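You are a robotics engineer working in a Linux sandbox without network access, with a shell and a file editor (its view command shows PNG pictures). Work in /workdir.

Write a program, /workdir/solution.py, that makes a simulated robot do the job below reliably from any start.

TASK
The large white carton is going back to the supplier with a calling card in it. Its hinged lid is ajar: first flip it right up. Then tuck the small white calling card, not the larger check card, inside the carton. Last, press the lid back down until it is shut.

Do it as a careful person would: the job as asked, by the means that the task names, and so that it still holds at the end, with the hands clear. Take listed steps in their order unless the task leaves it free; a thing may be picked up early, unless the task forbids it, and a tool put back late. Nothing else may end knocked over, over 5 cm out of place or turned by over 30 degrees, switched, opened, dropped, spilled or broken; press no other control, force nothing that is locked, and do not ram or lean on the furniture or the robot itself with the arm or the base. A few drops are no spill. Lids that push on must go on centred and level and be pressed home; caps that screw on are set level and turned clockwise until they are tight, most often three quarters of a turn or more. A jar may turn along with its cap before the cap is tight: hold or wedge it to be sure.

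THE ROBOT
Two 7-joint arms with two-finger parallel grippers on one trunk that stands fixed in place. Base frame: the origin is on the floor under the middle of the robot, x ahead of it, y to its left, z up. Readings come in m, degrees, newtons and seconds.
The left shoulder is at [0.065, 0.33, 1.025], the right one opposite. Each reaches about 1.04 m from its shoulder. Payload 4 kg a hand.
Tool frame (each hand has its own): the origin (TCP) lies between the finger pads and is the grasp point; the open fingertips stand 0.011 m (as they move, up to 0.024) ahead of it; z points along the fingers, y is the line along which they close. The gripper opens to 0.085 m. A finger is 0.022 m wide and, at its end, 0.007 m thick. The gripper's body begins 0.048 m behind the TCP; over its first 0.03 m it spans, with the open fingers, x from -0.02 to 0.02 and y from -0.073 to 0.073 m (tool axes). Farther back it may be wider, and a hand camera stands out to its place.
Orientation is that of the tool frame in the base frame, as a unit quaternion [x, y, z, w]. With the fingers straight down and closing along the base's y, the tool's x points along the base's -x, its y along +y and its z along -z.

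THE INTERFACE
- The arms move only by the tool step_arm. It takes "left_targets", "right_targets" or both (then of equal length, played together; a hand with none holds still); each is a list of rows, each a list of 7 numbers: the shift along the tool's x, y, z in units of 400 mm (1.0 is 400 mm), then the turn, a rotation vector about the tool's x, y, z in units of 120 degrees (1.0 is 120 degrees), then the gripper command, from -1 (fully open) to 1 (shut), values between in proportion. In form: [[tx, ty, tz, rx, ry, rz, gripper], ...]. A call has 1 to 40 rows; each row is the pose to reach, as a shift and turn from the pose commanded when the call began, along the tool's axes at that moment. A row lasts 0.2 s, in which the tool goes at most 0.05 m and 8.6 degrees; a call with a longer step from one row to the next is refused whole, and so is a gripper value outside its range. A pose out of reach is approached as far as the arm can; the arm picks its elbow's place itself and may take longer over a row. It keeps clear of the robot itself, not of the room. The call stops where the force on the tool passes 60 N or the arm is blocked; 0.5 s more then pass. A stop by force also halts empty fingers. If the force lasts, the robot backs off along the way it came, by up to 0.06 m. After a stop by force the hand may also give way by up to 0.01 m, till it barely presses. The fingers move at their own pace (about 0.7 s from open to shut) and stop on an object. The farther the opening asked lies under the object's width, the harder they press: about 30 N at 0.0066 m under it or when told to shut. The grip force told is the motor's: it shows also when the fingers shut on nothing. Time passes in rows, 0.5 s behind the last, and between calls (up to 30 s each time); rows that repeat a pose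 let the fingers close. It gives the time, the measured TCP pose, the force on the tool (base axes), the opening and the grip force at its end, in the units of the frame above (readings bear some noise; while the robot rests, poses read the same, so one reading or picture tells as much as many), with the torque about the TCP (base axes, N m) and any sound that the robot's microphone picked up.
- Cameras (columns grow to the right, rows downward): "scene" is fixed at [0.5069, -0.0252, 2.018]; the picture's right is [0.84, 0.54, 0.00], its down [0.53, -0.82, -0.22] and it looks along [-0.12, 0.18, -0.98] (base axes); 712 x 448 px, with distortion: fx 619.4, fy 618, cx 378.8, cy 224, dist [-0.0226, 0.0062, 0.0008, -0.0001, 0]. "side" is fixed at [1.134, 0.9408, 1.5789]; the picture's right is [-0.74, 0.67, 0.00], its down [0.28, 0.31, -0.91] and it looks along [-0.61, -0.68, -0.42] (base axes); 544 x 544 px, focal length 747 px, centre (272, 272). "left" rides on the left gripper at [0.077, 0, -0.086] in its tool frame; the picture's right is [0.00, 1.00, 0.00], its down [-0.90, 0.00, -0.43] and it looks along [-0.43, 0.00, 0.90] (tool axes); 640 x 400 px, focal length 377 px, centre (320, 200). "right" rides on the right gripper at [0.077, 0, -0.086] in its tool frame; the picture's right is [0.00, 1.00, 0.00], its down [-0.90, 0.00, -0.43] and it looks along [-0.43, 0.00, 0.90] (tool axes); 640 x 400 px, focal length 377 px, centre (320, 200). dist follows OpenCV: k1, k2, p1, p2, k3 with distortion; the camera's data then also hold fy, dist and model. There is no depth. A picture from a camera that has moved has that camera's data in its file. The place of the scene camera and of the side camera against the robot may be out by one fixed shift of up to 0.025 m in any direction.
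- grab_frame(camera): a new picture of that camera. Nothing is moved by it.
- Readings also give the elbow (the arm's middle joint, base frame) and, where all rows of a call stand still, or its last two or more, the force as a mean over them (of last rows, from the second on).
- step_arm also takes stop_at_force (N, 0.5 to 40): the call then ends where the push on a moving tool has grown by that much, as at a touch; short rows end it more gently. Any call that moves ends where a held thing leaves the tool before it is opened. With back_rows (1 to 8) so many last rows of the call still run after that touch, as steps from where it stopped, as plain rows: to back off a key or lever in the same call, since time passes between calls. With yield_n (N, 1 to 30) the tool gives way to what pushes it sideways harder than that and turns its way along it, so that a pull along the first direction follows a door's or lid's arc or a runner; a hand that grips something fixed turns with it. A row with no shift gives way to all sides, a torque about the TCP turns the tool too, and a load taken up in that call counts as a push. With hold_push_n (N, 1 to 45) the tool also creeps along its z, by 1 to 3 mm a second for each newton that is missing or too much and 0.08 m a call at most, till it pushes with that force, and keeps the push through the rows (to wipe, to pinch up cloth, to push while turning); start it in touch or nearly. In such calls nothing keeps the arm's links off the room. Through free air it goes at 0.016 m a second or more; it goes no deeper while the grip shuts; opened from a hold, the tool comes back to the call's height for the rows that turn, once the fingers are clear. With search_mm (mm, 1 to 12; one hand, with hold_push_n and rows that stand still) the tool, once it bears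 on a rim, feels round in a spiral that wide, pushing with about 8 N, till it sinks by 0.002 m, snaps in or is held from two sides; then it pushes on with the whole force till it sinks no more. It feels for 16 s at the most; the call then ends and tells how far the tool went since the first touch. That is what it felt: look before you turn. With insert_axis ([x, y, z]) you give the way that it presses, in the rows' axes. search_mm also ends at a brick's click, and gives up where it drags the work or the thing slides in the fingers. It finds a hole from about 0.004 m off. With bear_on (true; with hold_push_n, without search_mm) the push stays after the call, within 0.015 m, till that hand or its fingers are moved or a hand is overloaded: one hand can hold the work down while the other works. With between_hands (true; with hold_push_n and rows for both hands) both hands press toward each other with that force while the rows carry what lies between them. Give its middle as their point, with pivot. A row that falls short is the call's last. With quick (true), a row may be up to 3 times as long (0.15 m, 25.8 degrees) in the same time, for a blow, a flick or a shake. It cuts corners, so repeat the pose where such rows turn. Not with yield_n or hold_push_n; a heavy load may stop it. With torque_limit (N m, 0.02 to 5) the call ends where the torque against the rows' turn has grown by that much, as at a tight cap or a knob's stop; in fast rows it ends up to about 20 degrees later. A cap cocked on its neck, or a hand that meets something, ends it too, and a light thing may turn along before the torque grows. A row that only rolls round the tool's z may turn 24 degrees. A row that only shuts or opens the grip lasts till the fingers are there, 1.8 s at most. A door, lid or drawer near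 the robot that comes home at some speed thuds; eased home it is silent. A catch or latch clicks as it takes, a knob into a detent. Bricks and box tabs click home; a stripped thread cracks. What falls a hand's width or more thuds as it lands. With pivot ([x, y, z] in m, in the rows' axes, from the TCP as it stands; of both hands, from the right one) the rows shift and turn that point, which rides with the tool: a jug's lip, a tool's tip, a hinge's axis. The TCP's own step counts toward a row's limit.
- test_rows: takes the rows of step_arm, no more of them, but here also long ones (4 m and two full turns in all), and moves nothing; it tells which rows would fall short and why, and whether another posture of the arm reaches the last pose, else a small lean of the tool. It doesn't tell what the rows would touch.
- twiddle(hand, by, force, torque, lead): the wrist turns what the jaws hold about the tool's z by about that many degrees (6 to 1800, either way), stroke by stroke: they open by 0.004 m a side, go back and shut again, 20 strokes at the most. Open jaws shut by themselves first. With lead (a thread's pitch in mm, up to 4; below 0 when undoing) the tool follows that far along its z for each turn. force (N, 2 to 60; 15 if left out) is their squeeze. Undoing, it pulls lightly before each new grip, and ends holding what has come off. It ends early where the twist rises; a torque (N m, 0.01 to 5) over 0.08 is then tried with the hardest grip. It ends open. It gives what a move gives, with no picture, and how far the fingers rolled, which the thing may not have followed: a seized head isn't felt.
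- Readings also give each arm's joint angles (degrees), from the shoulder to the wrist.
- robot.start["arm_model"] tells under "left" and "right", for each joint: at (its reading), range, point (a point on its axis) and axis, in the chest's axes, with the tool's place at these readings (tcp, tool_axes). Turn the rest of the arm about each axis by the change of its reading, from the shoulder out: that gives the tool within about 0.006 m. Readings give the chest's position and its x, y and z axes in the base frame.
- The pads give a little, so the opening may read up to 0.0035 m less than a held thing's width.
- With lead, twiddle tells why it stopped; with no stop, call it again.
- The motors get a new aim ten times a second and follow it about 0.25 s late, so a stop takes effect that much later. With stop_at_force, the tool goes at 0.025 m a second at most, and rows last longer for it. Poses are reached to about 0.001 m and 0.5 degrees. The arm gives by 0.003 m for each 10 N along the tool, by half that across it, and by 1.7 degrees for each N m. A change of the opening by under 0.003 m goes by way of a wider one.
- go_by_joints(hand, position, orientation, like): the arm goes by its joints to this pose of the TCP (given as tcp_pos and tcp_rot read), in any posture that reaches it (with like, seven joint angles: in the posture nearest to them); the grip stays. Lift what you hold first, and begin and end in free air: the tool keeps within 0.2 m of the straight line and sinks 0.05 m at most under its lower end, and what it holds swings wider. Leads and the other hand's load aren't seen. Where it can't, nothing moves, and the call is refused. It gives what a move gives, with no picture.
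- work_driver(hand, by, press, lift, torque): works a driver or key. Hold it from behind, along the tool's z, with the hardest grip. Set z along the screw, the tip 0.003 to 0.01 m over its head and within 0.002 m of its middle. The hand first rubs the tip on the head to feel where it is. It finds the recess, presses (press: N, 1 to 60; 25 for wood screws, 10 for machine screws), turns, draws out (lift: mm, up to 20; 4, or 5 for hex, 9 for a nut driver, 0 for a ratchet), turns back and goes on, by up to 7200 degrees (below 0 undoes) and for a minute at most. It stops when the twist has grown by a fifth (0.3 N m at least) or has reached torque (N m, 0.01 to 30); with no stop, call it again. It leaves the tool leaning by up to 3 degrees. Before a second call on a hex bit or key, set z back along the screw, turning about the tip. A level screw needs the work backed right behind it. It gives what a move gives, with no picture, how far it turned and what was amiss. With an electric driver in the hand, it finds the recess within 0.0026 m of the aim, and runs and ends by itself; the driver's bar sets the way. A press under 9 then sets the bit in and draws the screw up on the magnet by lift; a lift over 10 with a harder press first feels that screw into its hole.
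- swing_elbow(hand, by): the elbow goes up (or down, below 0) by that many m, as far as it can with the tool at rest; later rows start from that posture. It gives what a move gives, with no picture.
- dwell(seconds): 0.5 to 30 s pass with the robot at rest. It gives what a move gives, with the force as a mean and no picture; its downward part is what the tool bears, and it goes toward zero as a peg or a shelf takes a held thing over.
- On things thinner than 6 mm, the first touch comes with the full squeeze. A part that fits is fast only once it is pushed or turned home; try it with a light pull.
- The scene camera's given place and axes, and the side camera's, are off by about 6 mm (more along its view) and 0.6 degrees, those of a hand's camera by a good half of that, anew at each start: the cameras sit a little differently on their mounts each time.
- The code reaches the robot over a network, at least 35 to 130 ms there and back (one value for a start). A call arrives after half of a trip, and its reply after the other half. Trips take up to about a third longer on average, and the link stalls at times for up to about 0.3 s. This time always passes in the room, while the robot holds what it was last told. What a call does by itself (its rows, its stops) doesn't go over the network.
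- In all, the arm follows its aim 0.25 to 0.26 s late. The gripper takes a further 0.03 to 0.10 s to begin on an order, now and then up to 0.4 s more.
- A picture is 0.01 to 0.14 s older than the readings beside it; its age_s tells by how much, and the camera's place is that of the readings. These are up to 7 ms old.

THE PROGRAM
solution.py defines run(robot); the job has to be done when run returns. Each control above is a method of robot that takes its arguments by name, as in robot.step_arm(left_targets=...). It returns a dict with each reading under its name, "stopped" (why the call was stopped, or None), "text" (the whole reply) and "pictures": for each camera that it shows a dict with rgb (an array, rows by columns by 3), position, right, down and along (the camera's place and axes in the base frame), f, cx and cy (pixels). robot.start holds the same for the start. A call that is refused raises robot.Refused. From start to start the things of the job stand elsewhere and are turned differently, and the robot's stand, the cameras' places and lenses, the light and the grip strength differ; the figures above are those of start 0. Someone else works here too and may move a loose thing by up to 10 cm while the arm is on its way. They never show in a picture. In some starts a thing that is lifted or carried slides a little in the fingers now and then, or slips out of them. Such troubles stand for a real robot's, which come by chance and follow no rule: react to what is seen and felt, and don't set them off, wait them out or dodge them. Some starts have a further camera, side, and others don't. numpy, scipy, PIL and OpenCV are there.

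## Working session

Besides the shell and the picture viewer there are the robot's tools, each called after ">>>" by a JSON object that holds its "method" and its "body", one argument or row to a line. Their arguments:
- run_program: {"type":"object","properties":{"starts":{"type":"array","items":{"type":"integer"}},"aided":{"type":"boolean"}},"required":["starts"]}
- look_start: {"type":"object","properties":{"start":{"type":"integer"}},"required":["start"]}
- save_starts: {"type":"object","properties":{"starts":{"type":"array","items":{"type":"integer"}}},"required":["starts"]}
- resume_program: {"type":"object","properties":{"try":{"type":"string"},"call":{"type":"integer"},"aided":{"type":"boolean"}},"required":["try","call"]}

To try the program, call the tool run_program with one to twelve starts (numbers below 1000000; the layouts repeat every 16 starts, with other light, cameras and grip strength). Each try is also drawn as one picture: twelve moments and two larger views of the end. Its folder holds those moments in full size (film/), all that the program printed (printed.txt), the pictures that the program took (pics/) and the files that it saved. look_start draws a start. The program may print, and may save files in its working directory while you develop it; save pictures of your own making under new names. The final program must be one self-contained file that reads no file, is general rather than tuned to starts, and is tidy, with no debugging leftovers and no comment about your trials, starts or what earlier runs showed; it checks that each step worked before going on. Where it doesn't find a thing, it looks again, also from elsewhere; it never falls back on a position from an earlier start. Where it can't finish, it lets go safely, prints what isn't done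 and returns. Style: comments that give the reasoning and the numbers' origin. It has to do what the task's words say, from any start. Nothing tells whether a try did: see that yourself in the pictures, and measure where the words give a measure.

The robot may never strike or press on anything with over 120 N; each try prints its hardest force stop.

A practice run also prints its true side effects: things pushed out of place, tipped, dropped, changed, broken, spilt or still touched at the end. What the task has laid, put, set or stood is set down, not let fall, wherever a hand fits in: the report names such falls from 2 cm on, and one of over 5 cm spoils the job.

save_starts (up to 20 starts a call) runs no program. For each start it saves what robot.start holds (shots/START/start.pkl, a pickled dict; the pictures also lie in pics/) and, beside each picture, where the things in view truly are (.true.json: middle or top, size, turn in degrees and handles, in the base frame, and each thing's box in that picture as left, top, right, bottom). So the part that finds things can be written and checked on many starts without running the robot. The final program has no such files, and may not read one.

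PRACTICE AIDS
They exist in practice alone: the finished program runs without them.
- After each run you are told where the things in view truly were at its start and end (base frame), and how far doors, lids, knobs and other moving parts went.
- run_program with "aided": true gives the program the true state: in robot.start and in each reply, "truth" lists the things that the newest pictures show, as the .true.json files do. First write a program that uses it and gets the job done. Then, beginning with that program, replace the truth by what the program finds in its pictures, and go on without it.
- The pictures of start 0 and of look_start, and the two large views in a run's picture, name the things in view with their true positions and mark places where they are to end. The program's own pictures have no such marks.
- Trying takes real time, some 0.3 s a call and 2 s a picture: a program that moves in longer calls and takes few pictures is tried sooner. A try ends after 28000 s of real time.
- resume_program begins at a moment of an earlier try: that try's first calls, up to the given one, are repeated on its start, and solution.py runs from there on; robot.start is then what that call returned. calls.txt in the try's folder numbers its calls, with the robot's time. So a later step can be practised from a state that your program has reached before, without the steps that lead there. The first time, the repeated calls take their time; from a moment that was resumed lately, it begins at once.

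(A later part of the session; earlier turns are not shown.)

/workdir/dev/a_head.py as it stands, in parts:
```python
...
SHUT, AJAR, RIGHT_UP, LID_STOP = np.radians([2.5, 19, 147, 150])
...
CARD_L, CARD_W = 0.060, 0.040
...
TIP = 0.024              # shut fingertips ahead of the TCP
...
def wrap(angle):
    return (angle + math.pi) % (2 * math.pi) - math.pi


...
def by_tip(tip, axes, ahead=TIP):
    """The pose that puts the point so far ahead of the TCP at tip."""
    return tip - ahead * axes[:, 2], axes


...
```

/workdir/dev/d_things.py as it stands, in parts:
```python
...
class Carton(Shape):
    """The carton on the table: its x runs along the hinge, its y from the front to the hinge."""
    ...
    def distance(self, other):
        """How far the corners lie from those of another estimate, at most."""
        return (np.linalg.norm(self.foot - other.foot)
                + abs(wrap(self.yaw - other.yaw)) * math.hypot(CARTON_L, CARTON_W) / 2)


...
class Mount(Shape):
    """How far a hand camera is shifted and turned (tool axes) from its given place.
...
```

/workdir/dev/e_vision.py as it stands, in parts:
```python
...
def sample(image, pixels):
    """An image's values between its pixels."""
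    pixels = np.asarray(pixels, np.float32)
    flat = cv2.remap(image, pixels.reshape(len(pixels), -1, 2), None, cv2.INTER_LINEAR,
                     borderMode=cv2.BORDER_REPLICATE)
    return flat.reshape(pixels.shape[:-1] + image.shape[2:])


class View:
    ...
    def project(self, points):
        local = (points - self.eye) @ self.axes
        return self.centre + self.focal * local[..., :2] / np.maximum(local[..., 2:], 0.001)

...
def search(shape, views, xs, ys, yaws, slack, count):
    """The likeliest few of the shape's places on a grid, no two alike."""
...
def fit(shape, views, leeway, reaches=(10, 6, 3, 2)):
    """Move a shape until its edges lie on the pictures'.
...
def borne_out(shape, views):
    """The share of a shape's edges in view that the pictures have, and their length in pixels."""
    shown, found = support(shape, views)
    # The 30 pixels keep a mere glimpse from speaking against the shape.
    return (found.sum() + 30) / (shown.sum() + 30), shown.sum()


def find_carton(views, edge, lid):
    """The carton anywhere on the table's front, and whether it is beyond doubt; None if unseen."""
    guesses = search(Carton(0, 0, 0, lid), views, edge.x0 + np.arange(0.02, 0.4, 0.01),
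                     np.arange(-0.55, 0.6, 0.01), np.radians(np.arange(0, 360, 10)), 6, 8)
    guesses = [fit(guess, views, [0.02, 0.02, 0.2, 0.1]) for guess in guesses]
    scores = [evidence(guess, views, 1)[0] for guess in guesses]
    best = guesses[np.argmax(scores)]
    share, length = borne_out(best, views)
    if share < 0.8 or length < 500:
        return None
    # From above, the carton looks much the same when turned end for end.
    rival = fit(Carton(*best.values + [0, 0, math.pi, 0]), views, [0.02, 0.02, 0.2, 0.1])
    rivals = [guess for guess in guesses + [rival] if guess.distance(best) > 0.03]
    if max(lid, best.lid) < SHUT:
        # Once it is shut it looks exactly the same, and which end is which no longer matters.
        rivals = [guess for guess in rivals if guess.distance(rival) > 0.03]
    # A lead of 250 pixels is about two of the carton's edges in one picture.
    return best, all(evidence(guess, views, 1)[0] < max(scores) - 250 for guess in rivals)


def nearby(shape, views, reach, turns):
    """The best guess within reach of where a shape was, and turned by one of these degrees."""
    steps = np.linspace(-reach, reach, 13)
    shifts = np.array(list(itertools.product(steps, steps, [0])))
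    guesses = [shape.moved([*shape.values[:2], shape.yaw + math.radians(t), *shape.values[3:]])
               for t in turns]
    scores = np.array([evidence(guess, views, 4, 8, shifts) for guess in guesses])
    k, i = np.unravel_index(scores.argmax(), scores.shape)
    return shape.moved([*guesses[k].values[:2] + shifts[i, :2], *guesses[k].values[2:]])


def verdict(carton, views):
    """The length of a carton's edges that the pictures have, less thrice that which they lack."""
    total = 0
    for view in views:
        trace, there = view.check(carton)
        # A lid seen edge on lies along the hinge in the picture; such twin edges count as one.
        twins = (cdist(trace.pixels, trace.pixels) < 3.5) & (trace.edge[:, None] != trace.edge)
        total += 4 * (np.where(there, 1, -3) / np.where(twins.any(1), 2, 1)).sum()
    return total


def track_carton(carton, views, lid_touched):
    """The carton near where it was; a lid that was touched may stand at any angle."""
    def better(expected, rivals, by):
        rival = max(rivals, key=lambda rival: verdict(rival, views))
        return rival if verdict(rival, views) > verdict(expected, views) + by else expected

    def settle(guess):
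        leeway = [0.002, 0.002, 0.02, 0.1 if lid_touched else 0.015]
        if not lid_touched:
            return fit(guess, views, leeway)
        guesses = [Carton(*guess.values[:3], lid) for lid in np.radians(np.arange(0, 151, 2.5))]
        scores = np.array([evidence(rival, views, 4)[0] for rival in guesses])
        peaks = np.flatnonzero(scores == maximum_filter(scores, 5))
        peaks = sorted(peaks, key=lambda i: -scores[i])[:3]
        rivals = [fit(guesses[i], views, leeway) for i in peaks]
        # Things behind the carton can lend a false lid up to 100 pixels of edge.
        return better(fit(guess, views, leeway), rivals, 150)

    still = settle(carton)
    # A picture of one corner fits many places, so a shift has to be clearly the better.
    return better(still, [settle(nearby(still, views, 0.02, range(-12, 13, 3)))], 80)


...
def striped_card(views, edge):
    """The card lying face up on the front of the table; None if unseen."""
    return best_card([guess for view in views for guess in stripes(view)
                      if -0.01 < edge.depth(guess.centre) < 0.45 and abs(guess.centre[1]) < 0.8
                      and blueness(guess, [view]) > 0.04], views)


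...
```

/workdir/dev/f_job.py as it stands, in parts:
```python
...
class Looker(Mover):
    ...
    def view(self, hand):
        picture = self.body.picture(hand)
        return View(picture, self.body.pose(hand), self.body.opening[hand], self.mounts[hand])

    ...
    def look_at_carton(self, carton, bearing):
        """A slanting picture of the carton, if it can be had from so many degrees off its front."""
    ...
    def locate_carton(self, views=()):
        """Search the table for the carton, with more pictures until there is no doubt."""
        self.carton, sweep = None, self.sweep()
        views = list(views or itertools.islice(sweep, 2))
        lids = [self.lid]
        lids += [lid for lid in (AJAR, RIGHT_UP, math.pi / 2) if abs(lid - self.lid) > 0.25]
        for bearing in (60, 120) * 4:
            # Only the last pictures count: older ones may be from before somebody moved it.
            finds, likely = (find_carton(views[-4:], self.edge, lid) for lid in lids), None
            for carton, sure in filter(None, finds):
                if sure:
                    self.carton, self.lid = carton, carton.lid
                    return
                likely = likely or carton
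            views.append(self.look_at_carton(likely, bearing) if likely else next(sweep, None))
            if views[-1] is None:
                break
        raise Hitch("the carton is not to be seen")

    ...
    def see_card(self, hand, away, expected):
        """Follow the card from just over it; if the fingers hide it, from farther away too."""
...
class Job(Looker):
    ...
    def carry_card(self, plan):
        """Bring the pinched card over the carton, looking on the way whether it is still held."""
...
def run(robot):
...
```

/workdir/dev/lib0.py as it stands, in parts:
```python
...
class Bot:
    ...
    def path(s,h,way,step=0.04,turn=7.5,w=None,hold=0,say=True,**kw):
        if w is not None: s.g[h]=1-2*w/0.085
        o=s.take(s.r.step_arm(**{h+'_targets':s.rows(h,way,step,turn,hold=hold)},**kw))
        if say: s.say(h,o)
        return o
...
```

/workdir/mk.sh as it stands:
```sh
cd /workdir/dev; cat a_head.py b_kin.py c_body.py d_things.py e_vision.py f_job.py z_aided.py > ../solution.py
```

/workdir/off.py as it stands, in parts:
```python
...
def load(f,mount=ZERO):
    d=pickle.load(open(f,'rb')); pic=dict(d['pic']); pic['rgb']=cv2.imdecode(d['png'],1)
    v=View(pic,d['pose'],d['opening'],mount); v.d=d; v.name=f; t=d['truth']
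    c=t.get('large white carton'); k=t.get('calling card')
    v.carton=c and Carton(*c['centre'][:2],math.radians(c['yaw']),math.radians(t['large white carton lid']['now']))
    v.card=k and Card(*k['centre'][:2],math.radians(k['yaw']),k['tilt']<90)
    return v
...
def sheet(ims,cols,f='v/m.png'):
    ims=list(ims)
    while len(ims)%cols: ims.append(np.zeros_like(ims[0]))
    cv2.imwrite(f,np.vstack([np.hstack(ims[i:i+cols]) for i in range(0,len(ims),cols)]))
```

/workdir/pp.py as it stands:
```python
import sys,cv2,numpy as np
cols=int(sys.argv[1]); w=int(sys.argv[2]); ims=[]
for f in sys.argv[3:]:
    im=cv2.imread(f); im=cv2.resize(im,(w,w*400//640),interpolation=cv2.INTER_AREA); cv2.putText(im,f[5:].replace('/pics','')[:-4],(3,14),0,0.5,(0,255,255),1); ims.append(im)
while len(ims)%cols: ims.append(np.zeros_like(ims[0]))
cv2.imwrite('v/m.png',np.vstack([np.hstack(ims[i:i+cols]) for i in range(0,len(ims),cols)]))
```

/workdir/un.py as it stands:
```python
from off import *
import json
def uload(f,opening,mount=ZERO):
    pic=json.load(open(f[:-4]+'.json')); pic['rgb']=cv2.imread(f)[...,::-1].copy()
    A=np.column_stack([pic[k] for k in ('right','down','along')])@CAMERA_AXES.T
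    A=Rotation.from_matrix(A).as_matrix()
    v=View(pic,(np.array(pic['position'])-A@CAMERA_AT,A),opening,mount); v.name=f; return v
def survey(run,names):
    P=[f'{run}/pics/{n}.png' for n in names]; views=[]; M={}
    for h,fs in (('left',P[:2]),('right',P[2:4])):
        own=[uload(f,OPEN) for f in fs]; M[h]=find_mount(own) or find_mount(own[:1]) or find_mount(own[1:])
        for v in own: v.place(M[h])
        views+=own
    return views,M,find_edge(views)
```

```bash
cd /workdir/dev; python - <<'E'
import re
p='e_vision.py'; s=open(p).read()
a=s.index('def find_carton('); b=s.index('def nearby(')
c=s.index('def verdict('); d=s.index('def track_carton(')
verdict=s[c:d]
new='''def find_carton(views, edge, lid):
    """The carton anywhere on the table's front, or None; and whether it is beyond doubt."""
    xs, ys = edge.x0 + np.arange(0.02, 0.4, 0.01), np.arange(-0.55, 0.6, 0.01)
    yaws, leeway, guesses = np.radians(np.arange(0, 360, 10)), [0.02, 0.02, 0.2, 0.1], []
    # Unless nearly every edge fits with the lid as expected, its other angles are tried too.
    for angle in [lid] + [a for a in (AJAR, RIGHT_UP, math.pi / 2) if abs(a - lid) > 0.25]:
        places = search(Carton(0, 0, 0, angle), views, xs, ys, yaws, 6, 8)
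        guesses += [fit(place, views, leeway) for place in places]
        best = max(guesses, key=lambda guess: verdict(guess, views))
        share, length = borne_out(best, views)
        if share > 0.95 and length > 500:
            break
    if share < 0.8 or length <= 500:
        return None, False
    # From above, the carton looks much the same when turned end for end.
    twin = fit(Carton(*best.values + [0, 0, math.pi, 0]), views, leeway)
    rivals = [guess for guess in guesses + [twin] if guess.distance(best) > 0.03]
    if max(lid, best.lid) < SHUT:
        # Once it is shut it looks exactly the same, and which end is which no longer matters.
        rivals = [guess for guess in rivals if guess.distance(twin) > 0.03]
    # A lead of 400 means a whole edge, of 100 pixels, that a rival lacks and the best has.
    to_beat = verdict(best, views) - 400
    return best, all(verdict(guess, views) < to_beat for guess in rivals)


'''
s=s[:a]+verdict+new+s[b:c]+s[d:]
open(p,'w').write(s)
p='f_job.py'; s=open(p).read()
a=s.index('        lids = [self.lid]\n'); b=s.index('            if views[-1] is None:')
s=s[:a]+'''        for bearing in (60, 120) * 4:
            # Only the last pictures count: older ones may be from before somebody moved it.
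            carton, sure = find_carton(views[-4:], self.edge, self.lid)
            if sure:
                self.carton, self.lid = carton, carton.lid
                return
            views.append(self.look_at_carton(carton, bearing) if carton else next(sweep, None))
'''+s[b:]
open(p,'w').write(s)
E
grep -n find_carton *.py; cat > ../fin.sh <<'E'
cd /workdir/dev; cat a_head.py b_kin.py c_body.py d_things.py e_vision.py f_job.py > ../solution.py; awk 'length>100' ../solution.py
E
sh ../fin.sh; cd ..; grep -n -A16 'def locate_carton' solution.py; cat > t28.py <<'E'
from un import *
import multiprocessing as mp,os
def one(run):
    names=[os.path.basename(f)[:-4] for f in sorted(glob.glob(run+'/pics/*.png')) if '/000_' not in f][:4]
    views,M,edge=survey(run,names); t=time.process_time(); c,sure=find_carton(views,edge,AJAR)
    return run,c.values[:2],np.degrees([wrap(c.yaw),c.lid]),sure,round(time.process_time()-t,1),striped_card(views,edge).values
if __name__=='__main__':
    for r in mp.Pool(2).map(one,sorted(glob.glob('runs/027*'))): print(*r)
E
python t28.py
```

```text
e_vision.py:290:def find_carton(views, edge, lid):
f_job.py:181:            carton, sure = find_carton(views[-4:], self.edge, self.lid)
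1299:    def locate_carton(self, views=()):
1300-        """Search the table for the carton, with more pictures until there is no doubt."""
1301-        self.carton, sweep = None, self.sweep()
1302-        views = list(views or itertools.islice(sweep, 2))
1303-        for bearing in (60, 120) * 4:
1304-            # Only the last pictures count: older ones may be from before somebody moved it.
1305-            carton, sure = find_carton(views[-4:], self.edge, self.lid)
1306-            if sure:
1307-                self.carton, self.lid = carton, carton.lid
1308-                return
1309-            views.append(self.look_at_carton(carton, bearing) if carton else next(sweep, None))
1310-            if views[-1] is None:
1311-                break
1312-        raise Hitch("the carton is not to be seen")
1313-
1314-    def see_carton(self, view):
1315-        """Follow the carton, and its lid if that was touched, in a picture from close by."""
runs/027_start1000 [ 0.538 -0.083] [-124.464   18.561] True 4.7 [ 0.568 -0.296  4.494]
runs/027_start1001 [0.524 0.303] [85.758 18.878] True 4.5 [0.557 0.11  3.16 ]
runs/027_start1002 [0.558 0.171] [37.509 19.82 ] True 4.6 [ 0.631 -0.053  0.039]
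runs/027_start1003 [0.639 0.091] [-76.168  18.537] True 4.5 [ 0.552 -0.114  2.226]
runs/027_start1004 [0.466 0.029] [-105.478   19.247] True 4.7 [ 0.496 -0.174  0.17 ]
runs/027_start1005 [ 0.514 -0.08 ] [-176.039   18.938] True 4.9 [ 0.558 -0.252  4.855]
runs/027_start1006 [0.479 0.359] [-7.574 19.184] True 4.8 [ 0.494 -0.147  3.206]
runs/027_start1007 [0.576 0.136] [-55.588  19.845] True 4.9 [ 0.605 -0.112  4.35 ]
runs/027_start1008 [0.507 0.349] [-136.004   19.597] True 4.6 [ 0.501 -0.02   2.721]
runs/027_start1009 [0.602 0.163] [-152.785   19.374] True 4.6 [ 0.689 -0.189  2.794]
runs/027_start1010 [0.543 0.338] [-87.353  16.005] True 4.7 [ 0.472 -0.055  1.311]
runs/027_start1011 [0.508 0.176] [-0.952 19.111] True 4.8 [ 0.481 -0.128  0.336]
```

>>> {"method": "run_program", "body": {
  "starts": [1012,1013,1014,1015,1016,1017,1018,1019,1020,1021,1022,1023]
}}

```text
start 1012: the program ran to its end; ended at 225 s after 106 calls; force stops 0; side effects: none; picture: runs/028_start1012/film.png
truly, at the start (base frame, m): large white carton lid middle [0.6, 0.108, 1.059], turned to 19.1 degrees (shut 0.0, open 150.0); calling card middle [0.506, -0.137, 0.93], turned -62.0 degrees; large white carton middle [0.599, 0.108, 0.985], turned -120.0 degrees; suction cup middle [0.615, 0.151, 0.953], turned -164.0 degrees
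truly, at the end (base frame, m): large white carton lid middle [0.598, 0.109, 1.042], turned to -0.0 degrees (shut 0.0, open 150.0); calling card middle [0.61, 0.092, 0.96], turned -108.0 degrees
truly, parts that move: large white carton lid turns from 0 (shut) to 150 (open) degrees: 19.1 at the start, -0 to 145.1 on the way, -0 at the end; top right drawer slides from 0 (shut) to 380 (open) mm: 0 at the start, 0 to 0 on the way, 0 at the end; second right drawer slides from 0 (shut) to 380 (open) mm: 0 at the start, 0 to 0 on the way, 0 at the end
Done: the card is in the carton and its lid is shut.

start 1013: the program ran to its end; ended at 307 s after 151 calls; force stops 0; side effects: none; picture: runs/028_start1013/film.png
truly, at the start (base frame, m): large white carton lid middle [0.498, 0.07, 1.059], turned to 19.1 degrees (shut 0.0, open 150.0); calling card middle [0.561, -0.306, 0.93], turned 63.0 degrees; large white carton middle [0.497, 0.07, 0.985], turned -84.0 degrees; suction cup middle [0.497, 0.07, 0.953], turned -128.0 degrees; suction cup middle [0.51, 0.026, 0.953], turned -128.0 degrees; tall white dummy cheese middle [0.651, 0.24, 0.959], turned -90.0 degrees; ash grey dummy cheese middle [0.661, -0.185, 0.947], turned -90.0 degrees
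truly, at the end (base frame, m): large white carton lid middle [0.496, 0.069, 1.042], turned to -0.0 degrees (shut 0.0, open 150.0); calling card middle [0.498, 0.057, 0.96], turned -84.0 degrees
truly, parts that move: large white carton lid turns from 0 (shut) to 150 (open) degrees: 19.1 at the start, -0 to 149.4 on the way, -0 at the end; top left drawer slides from 0 (shut) to 380 (open) mm: 0 at the start, 0 to 0 on the way, 0 at the end; top right drawer slides from 0 (shut) to 380 (open) mm: 0 at the start, 0 to 0 on the way, 0 at the end; second right drawer slides from 0 (shut) to 380 (open) mm: 0 at the start, 0 to 0 on the way, 0 at the end; bench scale tare button slides from 0 (shut) to 2 (open) mm: -0 at the start, -0 to -0 on the way, -0 at the end
While trying to tuck the card in: the card is not to be seen in the carton.
Done: the card is in the carton and its lid is shut.

start 1014: the program ran to its end; ended at 214 s after 100 calls; force stops 0; side effects: none; picture: runs/028_start1014/film.png
truly, at the start (base frame, m): large white carton lid middle [0.534, 0.233, 1.059], turned to 19.1 degrees (shut 0.0, open 150.0); calling card middle [0.587, -0.291, 0.93], turned 167.0 degrees; large white carton top [0.534, 0.232, 0.934], turned -30.0 degrees; large white carton middle [0.534, 0.232, 0.985], turned -30.0 degrees; suction cup middle [0.534, 0.232, 0.953], turned -74.0 degrees; suction cup middle [0.577, 0.216, 0.953], turned -74.0 degrees
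truly, at the end (base frame, m): large white carton lid middle [0.539, 0.228, 1.042], turned to -0.0 degrees (shut 0.0, open 150.0); calling card middle [0.551, 0.227, 0.961], turned 150.0 degrees; suction cup middle [0.497, 0.245, 0.953], turned -74.0 degrees; large white carton middle [0.54, 0.23, 0.985], turned -30.0 degrees; suction cup middle [0.54, 0.23, 0.953], turned -74.0 degrees
truly, parts that move: large white carton lid turns from 0 (shut) to 150 (open) degrees: 19.1 at the start, -0 to 146 on the way, -0 at the end; top right drawer slides from 0 (shut) to 380 (open) mm: 0 at the start, 0 to 0 on the way, 0 at the end; top left drawer slides from 0 (shut) to 380 (open) mm: 0 at the start, 0 to 0 on the way, 0 at the end
Done: the card is in the carton and its lid is shut.

start 1015: the program ran to its end; ended at 213 s after 103 calls; force stops 0; side effects: none; picture: runs/028_start1015/film.png
truly, at the start (base frame, m): large white carton lid middle [0.515, 0.134, 1.059], turned to 19.1 degrees (shut 0.0, open 150.0); calling card middle [0.596, -0.194, 0.93], turned -112.0 degrees; large white carton middle [0.516, 0.135, 0.985], turned 135.0 degrees
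truly, at the end (base frame, m): large white carton lid middle [0.519, 0.135, 1.042], turned to -0.0 degrees (shut 0.0, open 150.0); calling card middle [0.525, 0.126, 0.961], turned 136.0 degrees
truly, parts that move: large white carton lid turns from 0 (shut) to 150 (open) degrees: 19.1 at the start, -0 to 148 on the way, -0 at the end; top right drawer slides from 0 (shut) to 380 (open) mm: 0 at the start, 0 to 0 on the way, 0 at the end
Done: the card is in the carton and its lid is shut.

start 1016: the program ran to its end; ended at 242 s after 115 calls; force stops 0; side effects: none; picture: runs/028_start1016/film.png
truly, at the start (base frame, m): large white carton lid middle [0.538, -0.084, 1.059], turned to 19.1 degrees (shut 0.0, open 150.0); calling card middle [0.566, -0.296, 0.93], turned -103.0 degrees; large white carton top [0.537, -0.083, 0.934], turned -124.0 degrees; large white carton middle [0.537, -0.083, 0.985], turned -124.0 degrees; suction cup middle [0.556, -0.041, 0.953], turned -168.0 degrees; suction cup middle [0.537, -0.083, 0.953], turned -168.0 degrees; round dummy cheese middle [0.698, 0.14, 0.963], turned -90.0 degrees
truly, at the end (base frame, m): large white carton lid middle [0.536, -0.081, 1.042], turned to -0.0 degrees (shut 0.0, open 150.0); calling card middle [0.543, -0.099, 0.959], turned -111.0 degrees
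truly, parts that move: large white carton lid turns from 0 (shut) to 150 (open) degrees: 19.1 at the start, -0 to 147 on the way, -0 at the end; top right drawer slides from 0 (shut) to 380 (open) mm: 0 at the start, 0 to 0 on the way, 0 at the end
Done: the card is in the carton and its lid is shut.

start 1017: the program ran to its end; ended at 245 s after 116 calls; force stops 0; side effects: none; picture: runs/028_start1017/film.png
truly, at the start (base frame, m): large white carton lid middle [0.524, 0.302, 1.059], turned to 19.1 degrees (shut 0.0, open 150.0); calling card middle [0.557, 0.109, 0.93], turned -179.0 degrees; large white carton middle [0.525, 0.302, 0.985], turned 86.0 degrees; top right drawer middle [0.579, -0.345, 0.798], slid to 0.0 (shut 0.0, open 0.38); pass tray middle [0.716, -0.26, 0.955], turned -90.0 degrees; round dummy cheese middle [0.726, -0.215, 0.954], turned -90.0 degrees; reject tray middle [0.716, -0.5, 0.955], turned -90.0 degrees; ash grey dummy cheese middle [0.686, -0.085, 0.947], turned -90.0 degrees
truly, at the end (base frame, m): large white carton lid middle [0.527, 0.302, 1.042], turned to -0.0 degrees (shut 0.0, open 150.0); calling card middle [0.523, 0.291, 0.961], turned 85.0 degrees; large white carton middle [0.525, 0.302, 0.985], turned 86.0 degrees
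truly, parts that move: large white carton lid turns from 0 (shut) to 150 (open) degrees: 19.1 at the start, -0 to 147.9 on the way, -0 at the end; top right drawer slides from 0 (shut) to 380 (open) mm: 0 at the start, 0 to 0 on the way, 0 at the end
Done: the card is in the carton and its lid is shut.

start 1018: the program ran to its end; ended at 228 s after 105 calls; force stops 0; side effects: none; picture: runs/028_start1018/film.png
truly, at the start (base frame, m): large white carton lid middle [0.556, 0.171, 1.059], turned to 19.1 degrees (shut 0.0, open 150.0); calling card middle [0.63, -0.053, 0.93], turned 2.0 degrees; large white carton middle [0.557, 0.17, 0.985], turned 37.0 degrees; suction cup middle [0.526, 0.136, 0.953], turned -6.0 degrees; suction cup middle [0.557, 0.17, 0.953], turned -6.0 degrees; suction cup middle [0.588, 0.204, 0.953], turned -6.0 degrees
truly, at the end (base frame, m): large white carton lid middle [0.558, 0.168, 1.042], turned to -0.0 degrees (shut 0.0, open 150.0); calling card middle [0.563, 0.179, 0.961], turned 38.0 degrees
truly, parts that move: large white carton lid turns from 0 (shut) to 150 (open) degrees: 19.1 at the start, -0 to 148.1 on the way, -0 at the end; top right drawer slides from 0 (shut) to 380 (open) mm: 0 at the start, 0 to 0 on the way, 0 at the end; bench scale tare button slides from 0 (shut) to 2 (open) mm: -0 at the start, -0 to -0 on the way, -0 at the end
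Done: the card is in the carton and its lid is shut.

start 1019: the program ran to its end; ended at 225 s after 106 calls; force stops 0; side effects: none; picture: runs/028_start1019/film.png
truly, at the start (base frame, m): large white carton lid middle [0.639, 0.091, 1.059], turned to 19.1 degrees (shut 0.0, open 150.0); calling card middle [0.551, -0.113, 0.93], turned 127.0 degrees; large white carton middle [0.638, 0.091, 0.985], turned -76.0 degrees
truly, at the end (base frame, m): large white carton lid middle [0.638, 0.088, 1.042], turned to -0.0 degrees (shut 0.0, open 150.0); calling card middle [0.658, 0.083, 0.96], turned 116.0 degrees
truly, parts that move: large white carton lid turns from 0 (shut) to 150 (open) degrees: 19.1 at the start, -0 to 146.6 on the way, -0 at the end; gauge power key slides from 0 (shut) to 2 (open) mm: -0 at the start, -0 to -0 on the way, -0 at the end
Done: the card is in the carton and its lid is shut.

start 1020: the program ran to its end; ended at 234 s after 109 calls; force stops 0; side effects: none; picture: runs/028_start1020/film.png
truly, at the start (base frame, m): large white carton lid middle [0.467, 0.029, 1.059], turned to 19.1 degrees (shut 0.0, open 150.0); calling card middle [0.495, -0.174, 0.93], turned 10.0 degrees; large white carton middle [0.466, 0.029, 0.985], turned -105.0 degrees; suction cup middle [0.47, 0.074, 0.953], turned -149.0 degrees; suction cup middle [0.466, 0.029, 0.953], turned -149.0 degrees; suction cup middle [0.462, -0.017, 0.953], turned -149.0 degrees; ash grey dummy cheese middle [0.673, -0.135, 0.947], turned -90.0 degrees; round dummy cheese middle [0.688, 0.14, 0.963], turned -90.0 degrees
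truly, at the end (base frame, m): large white carton lid middle [0.466, 0.03, 1.042], turned to -0.0 degrees (shut 0.0, open 150.0); calling card middle [0.462, 0.02, 0.962], turned -106.0 degrees
truly, parts that move: large white carton lid turns from 0 (shut) to 150 (open) degrees: 19.1 at the start, -0 to 147.5 on the way, -0 at the end; top right drawer slides from 0 (shut) to 380 (open) mm: 0 at the start, 0 to 0 on the way, 0 at the end; second right drawer slides from 0 (shut) to 380 (open) mm: 0 at the start, 0 to 0 on the way, 0 at the end
Done: the card is in the carton and its lid is shut.

start 1021: the program ran to its end; ended at 320 s after 148 calls; force stops 0; side effects: none; picture: runs/028_start1021/film.png
truly, at the start (base frame, m): large white carton lid middle [0.514, -0.079, 1.059], turned to 19.1 degrees (shut 0.0, open 150.0); calling card middle [0.559, -0.25, 0.93], turned -81.0 degrees; large white carton middle [0.514, -0.078, 0.985], turned -176.0 degrees; suction cup middle [0.47, -0.089, 0.953], turned 140.0 degrees; suction cup middle [0.514, -0.078, 0.953], turned 140.0 degrees; suction cup middle [0.558, -0.067, 0.953], turned 140.0 degrees; round dummy cheese middle [0.686, 0.14, 0.963], turned -90.0 degrees
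truly, at the end (base frame, m): large white carton lid middle [0.516, -0.076, 1.042], turned to -0.0 degrees (shut 0.0, open 150.0); calling card middle [0.527, -0.078, 0.961], turned -174.0 degrees
truly, parts that move: large white carton lid turns from 0 (shut) to 150 (open) degrees: 19.1 at the start, -0 to 146.7 on the way, -0 at the end; top right drawer slides from 0 (shut) to 380 (open) mm: 0 at the start, 0 to 0 on the way, 0 at the end; second right drawer slides from 0 (shut) to 380 (open) mm: 0 at the start, 0 to 0 on the way, 0 at the end
While trying to tuck the card in: the card is not where it was.
Done: the card is in the carton and its lid is shut.

start 1022: the program ran to its end; ended at 207 s after 99 calls; force stops 0; side effects: none; picture: runs/028_start1022/film.png
truly, at the start (base frame, m): large white carton lid middle [0.477, 0.361, 1.059], turned to 19.1 degrees (shut 0.0, open 150.0); calling card middle [0.492, -0.146, 0.93], turned -176.0 degrees; large white carton middle [0.477, 0.36, 0.985], turned -8.0 degrees; suction cup middle [0.431, 0.359, 0.953], turned -52.0 degrees; suction cup middle [0.477, 0.36, 0.953], turned -52.0 degrees; pass tray middle [0.664, -0.26, 0.955], turned -90.0 degrees; undersized dummy cheese middle [0.664, -0.46, 0.947], turned -90.0 degrees; round dummy cheese middle [0.674, -0.215, 0.954], turned -90.0 degrees; reject tray middle [0.664, -0.5, 0.955], turned -90.0 degrees; top right drawer middle [0.579, -0.345, 0.798], slid to 0.0 (shut 0.0, open 0.38); ash grey dummy cheese middle [0.634, -0.085, 0.947], turned -90.0 degrees; tall white dummy cheese middle [0.624, 0.34, 0.959], turned -90.0 degrees
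truly, at the end (base frame, m): large white carton lid middle [0.48, 0.358, 1.042], turned to -0.0 degrees (shut 0.0, open 150.0); calling card middle [0.491, 0.358, 0.961], turned 172.0 degrees; large white carton middle [0.481, 0.36, 0.985], turned -9.0 degrees; tall white dummy cheese middle [0.624, 0.34, 0.959], turned -90.0 degrees
truly, parts that move: large white carton lid turns from 0 (shut) to 150 (open) degrees: 19.1 at the start, -0 to 146.6 on the way, -0 at the end; top right drawer slides from 0 (shut) to 380 (open) mm: 0 at the start, 0 to 0 on the way, 0 at the end; top left drawer slides from 0 (shut) to 380 (open) mm: 0 at the start, 0 to 0 on the way, 0 at the end
Done: the card is in the carton and its lid is shut.

start 1023: the program ran to its end; ended at 259 s after 124 calls; force stops 0; side effects: none; picture: runs/028_start1023/film.png
truly, at the start (base frame, m): large white carton lid middle [0.576, 0.136, 1.059], turned to 19.1 degrees (shut 0.0, open 150.0); calling card middle [0.604, -0.112, 0.93], turned -111.0 degrees; large white carton middle [0.575, 0.136, 0.985], turned -56.0 degrees; suction cup middle [0.575, 0.136, 0.953], turned -100.0 degrees; suction cup middle [0.607, 0.103, 0.953], turned -100.0 degrees
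truly, at the end (base frame, m): large white carton lid middle [0.574, 0.135, 1.042], turned to -0.0 degrees (shut 0.0, open 150.0); calling card middle [0.582, 0.128, 0.962], turned 124.0 degrees
truly, parts that move: large white carton lid turns from 0 (shut) to 150 (open) degrees: 19.1 at the start, -0 to 149.3 on the way, -0 at the end
While trying to tuck the card in: the card is not where it was.
Done: the card is in the carton and its lid is shut.
```

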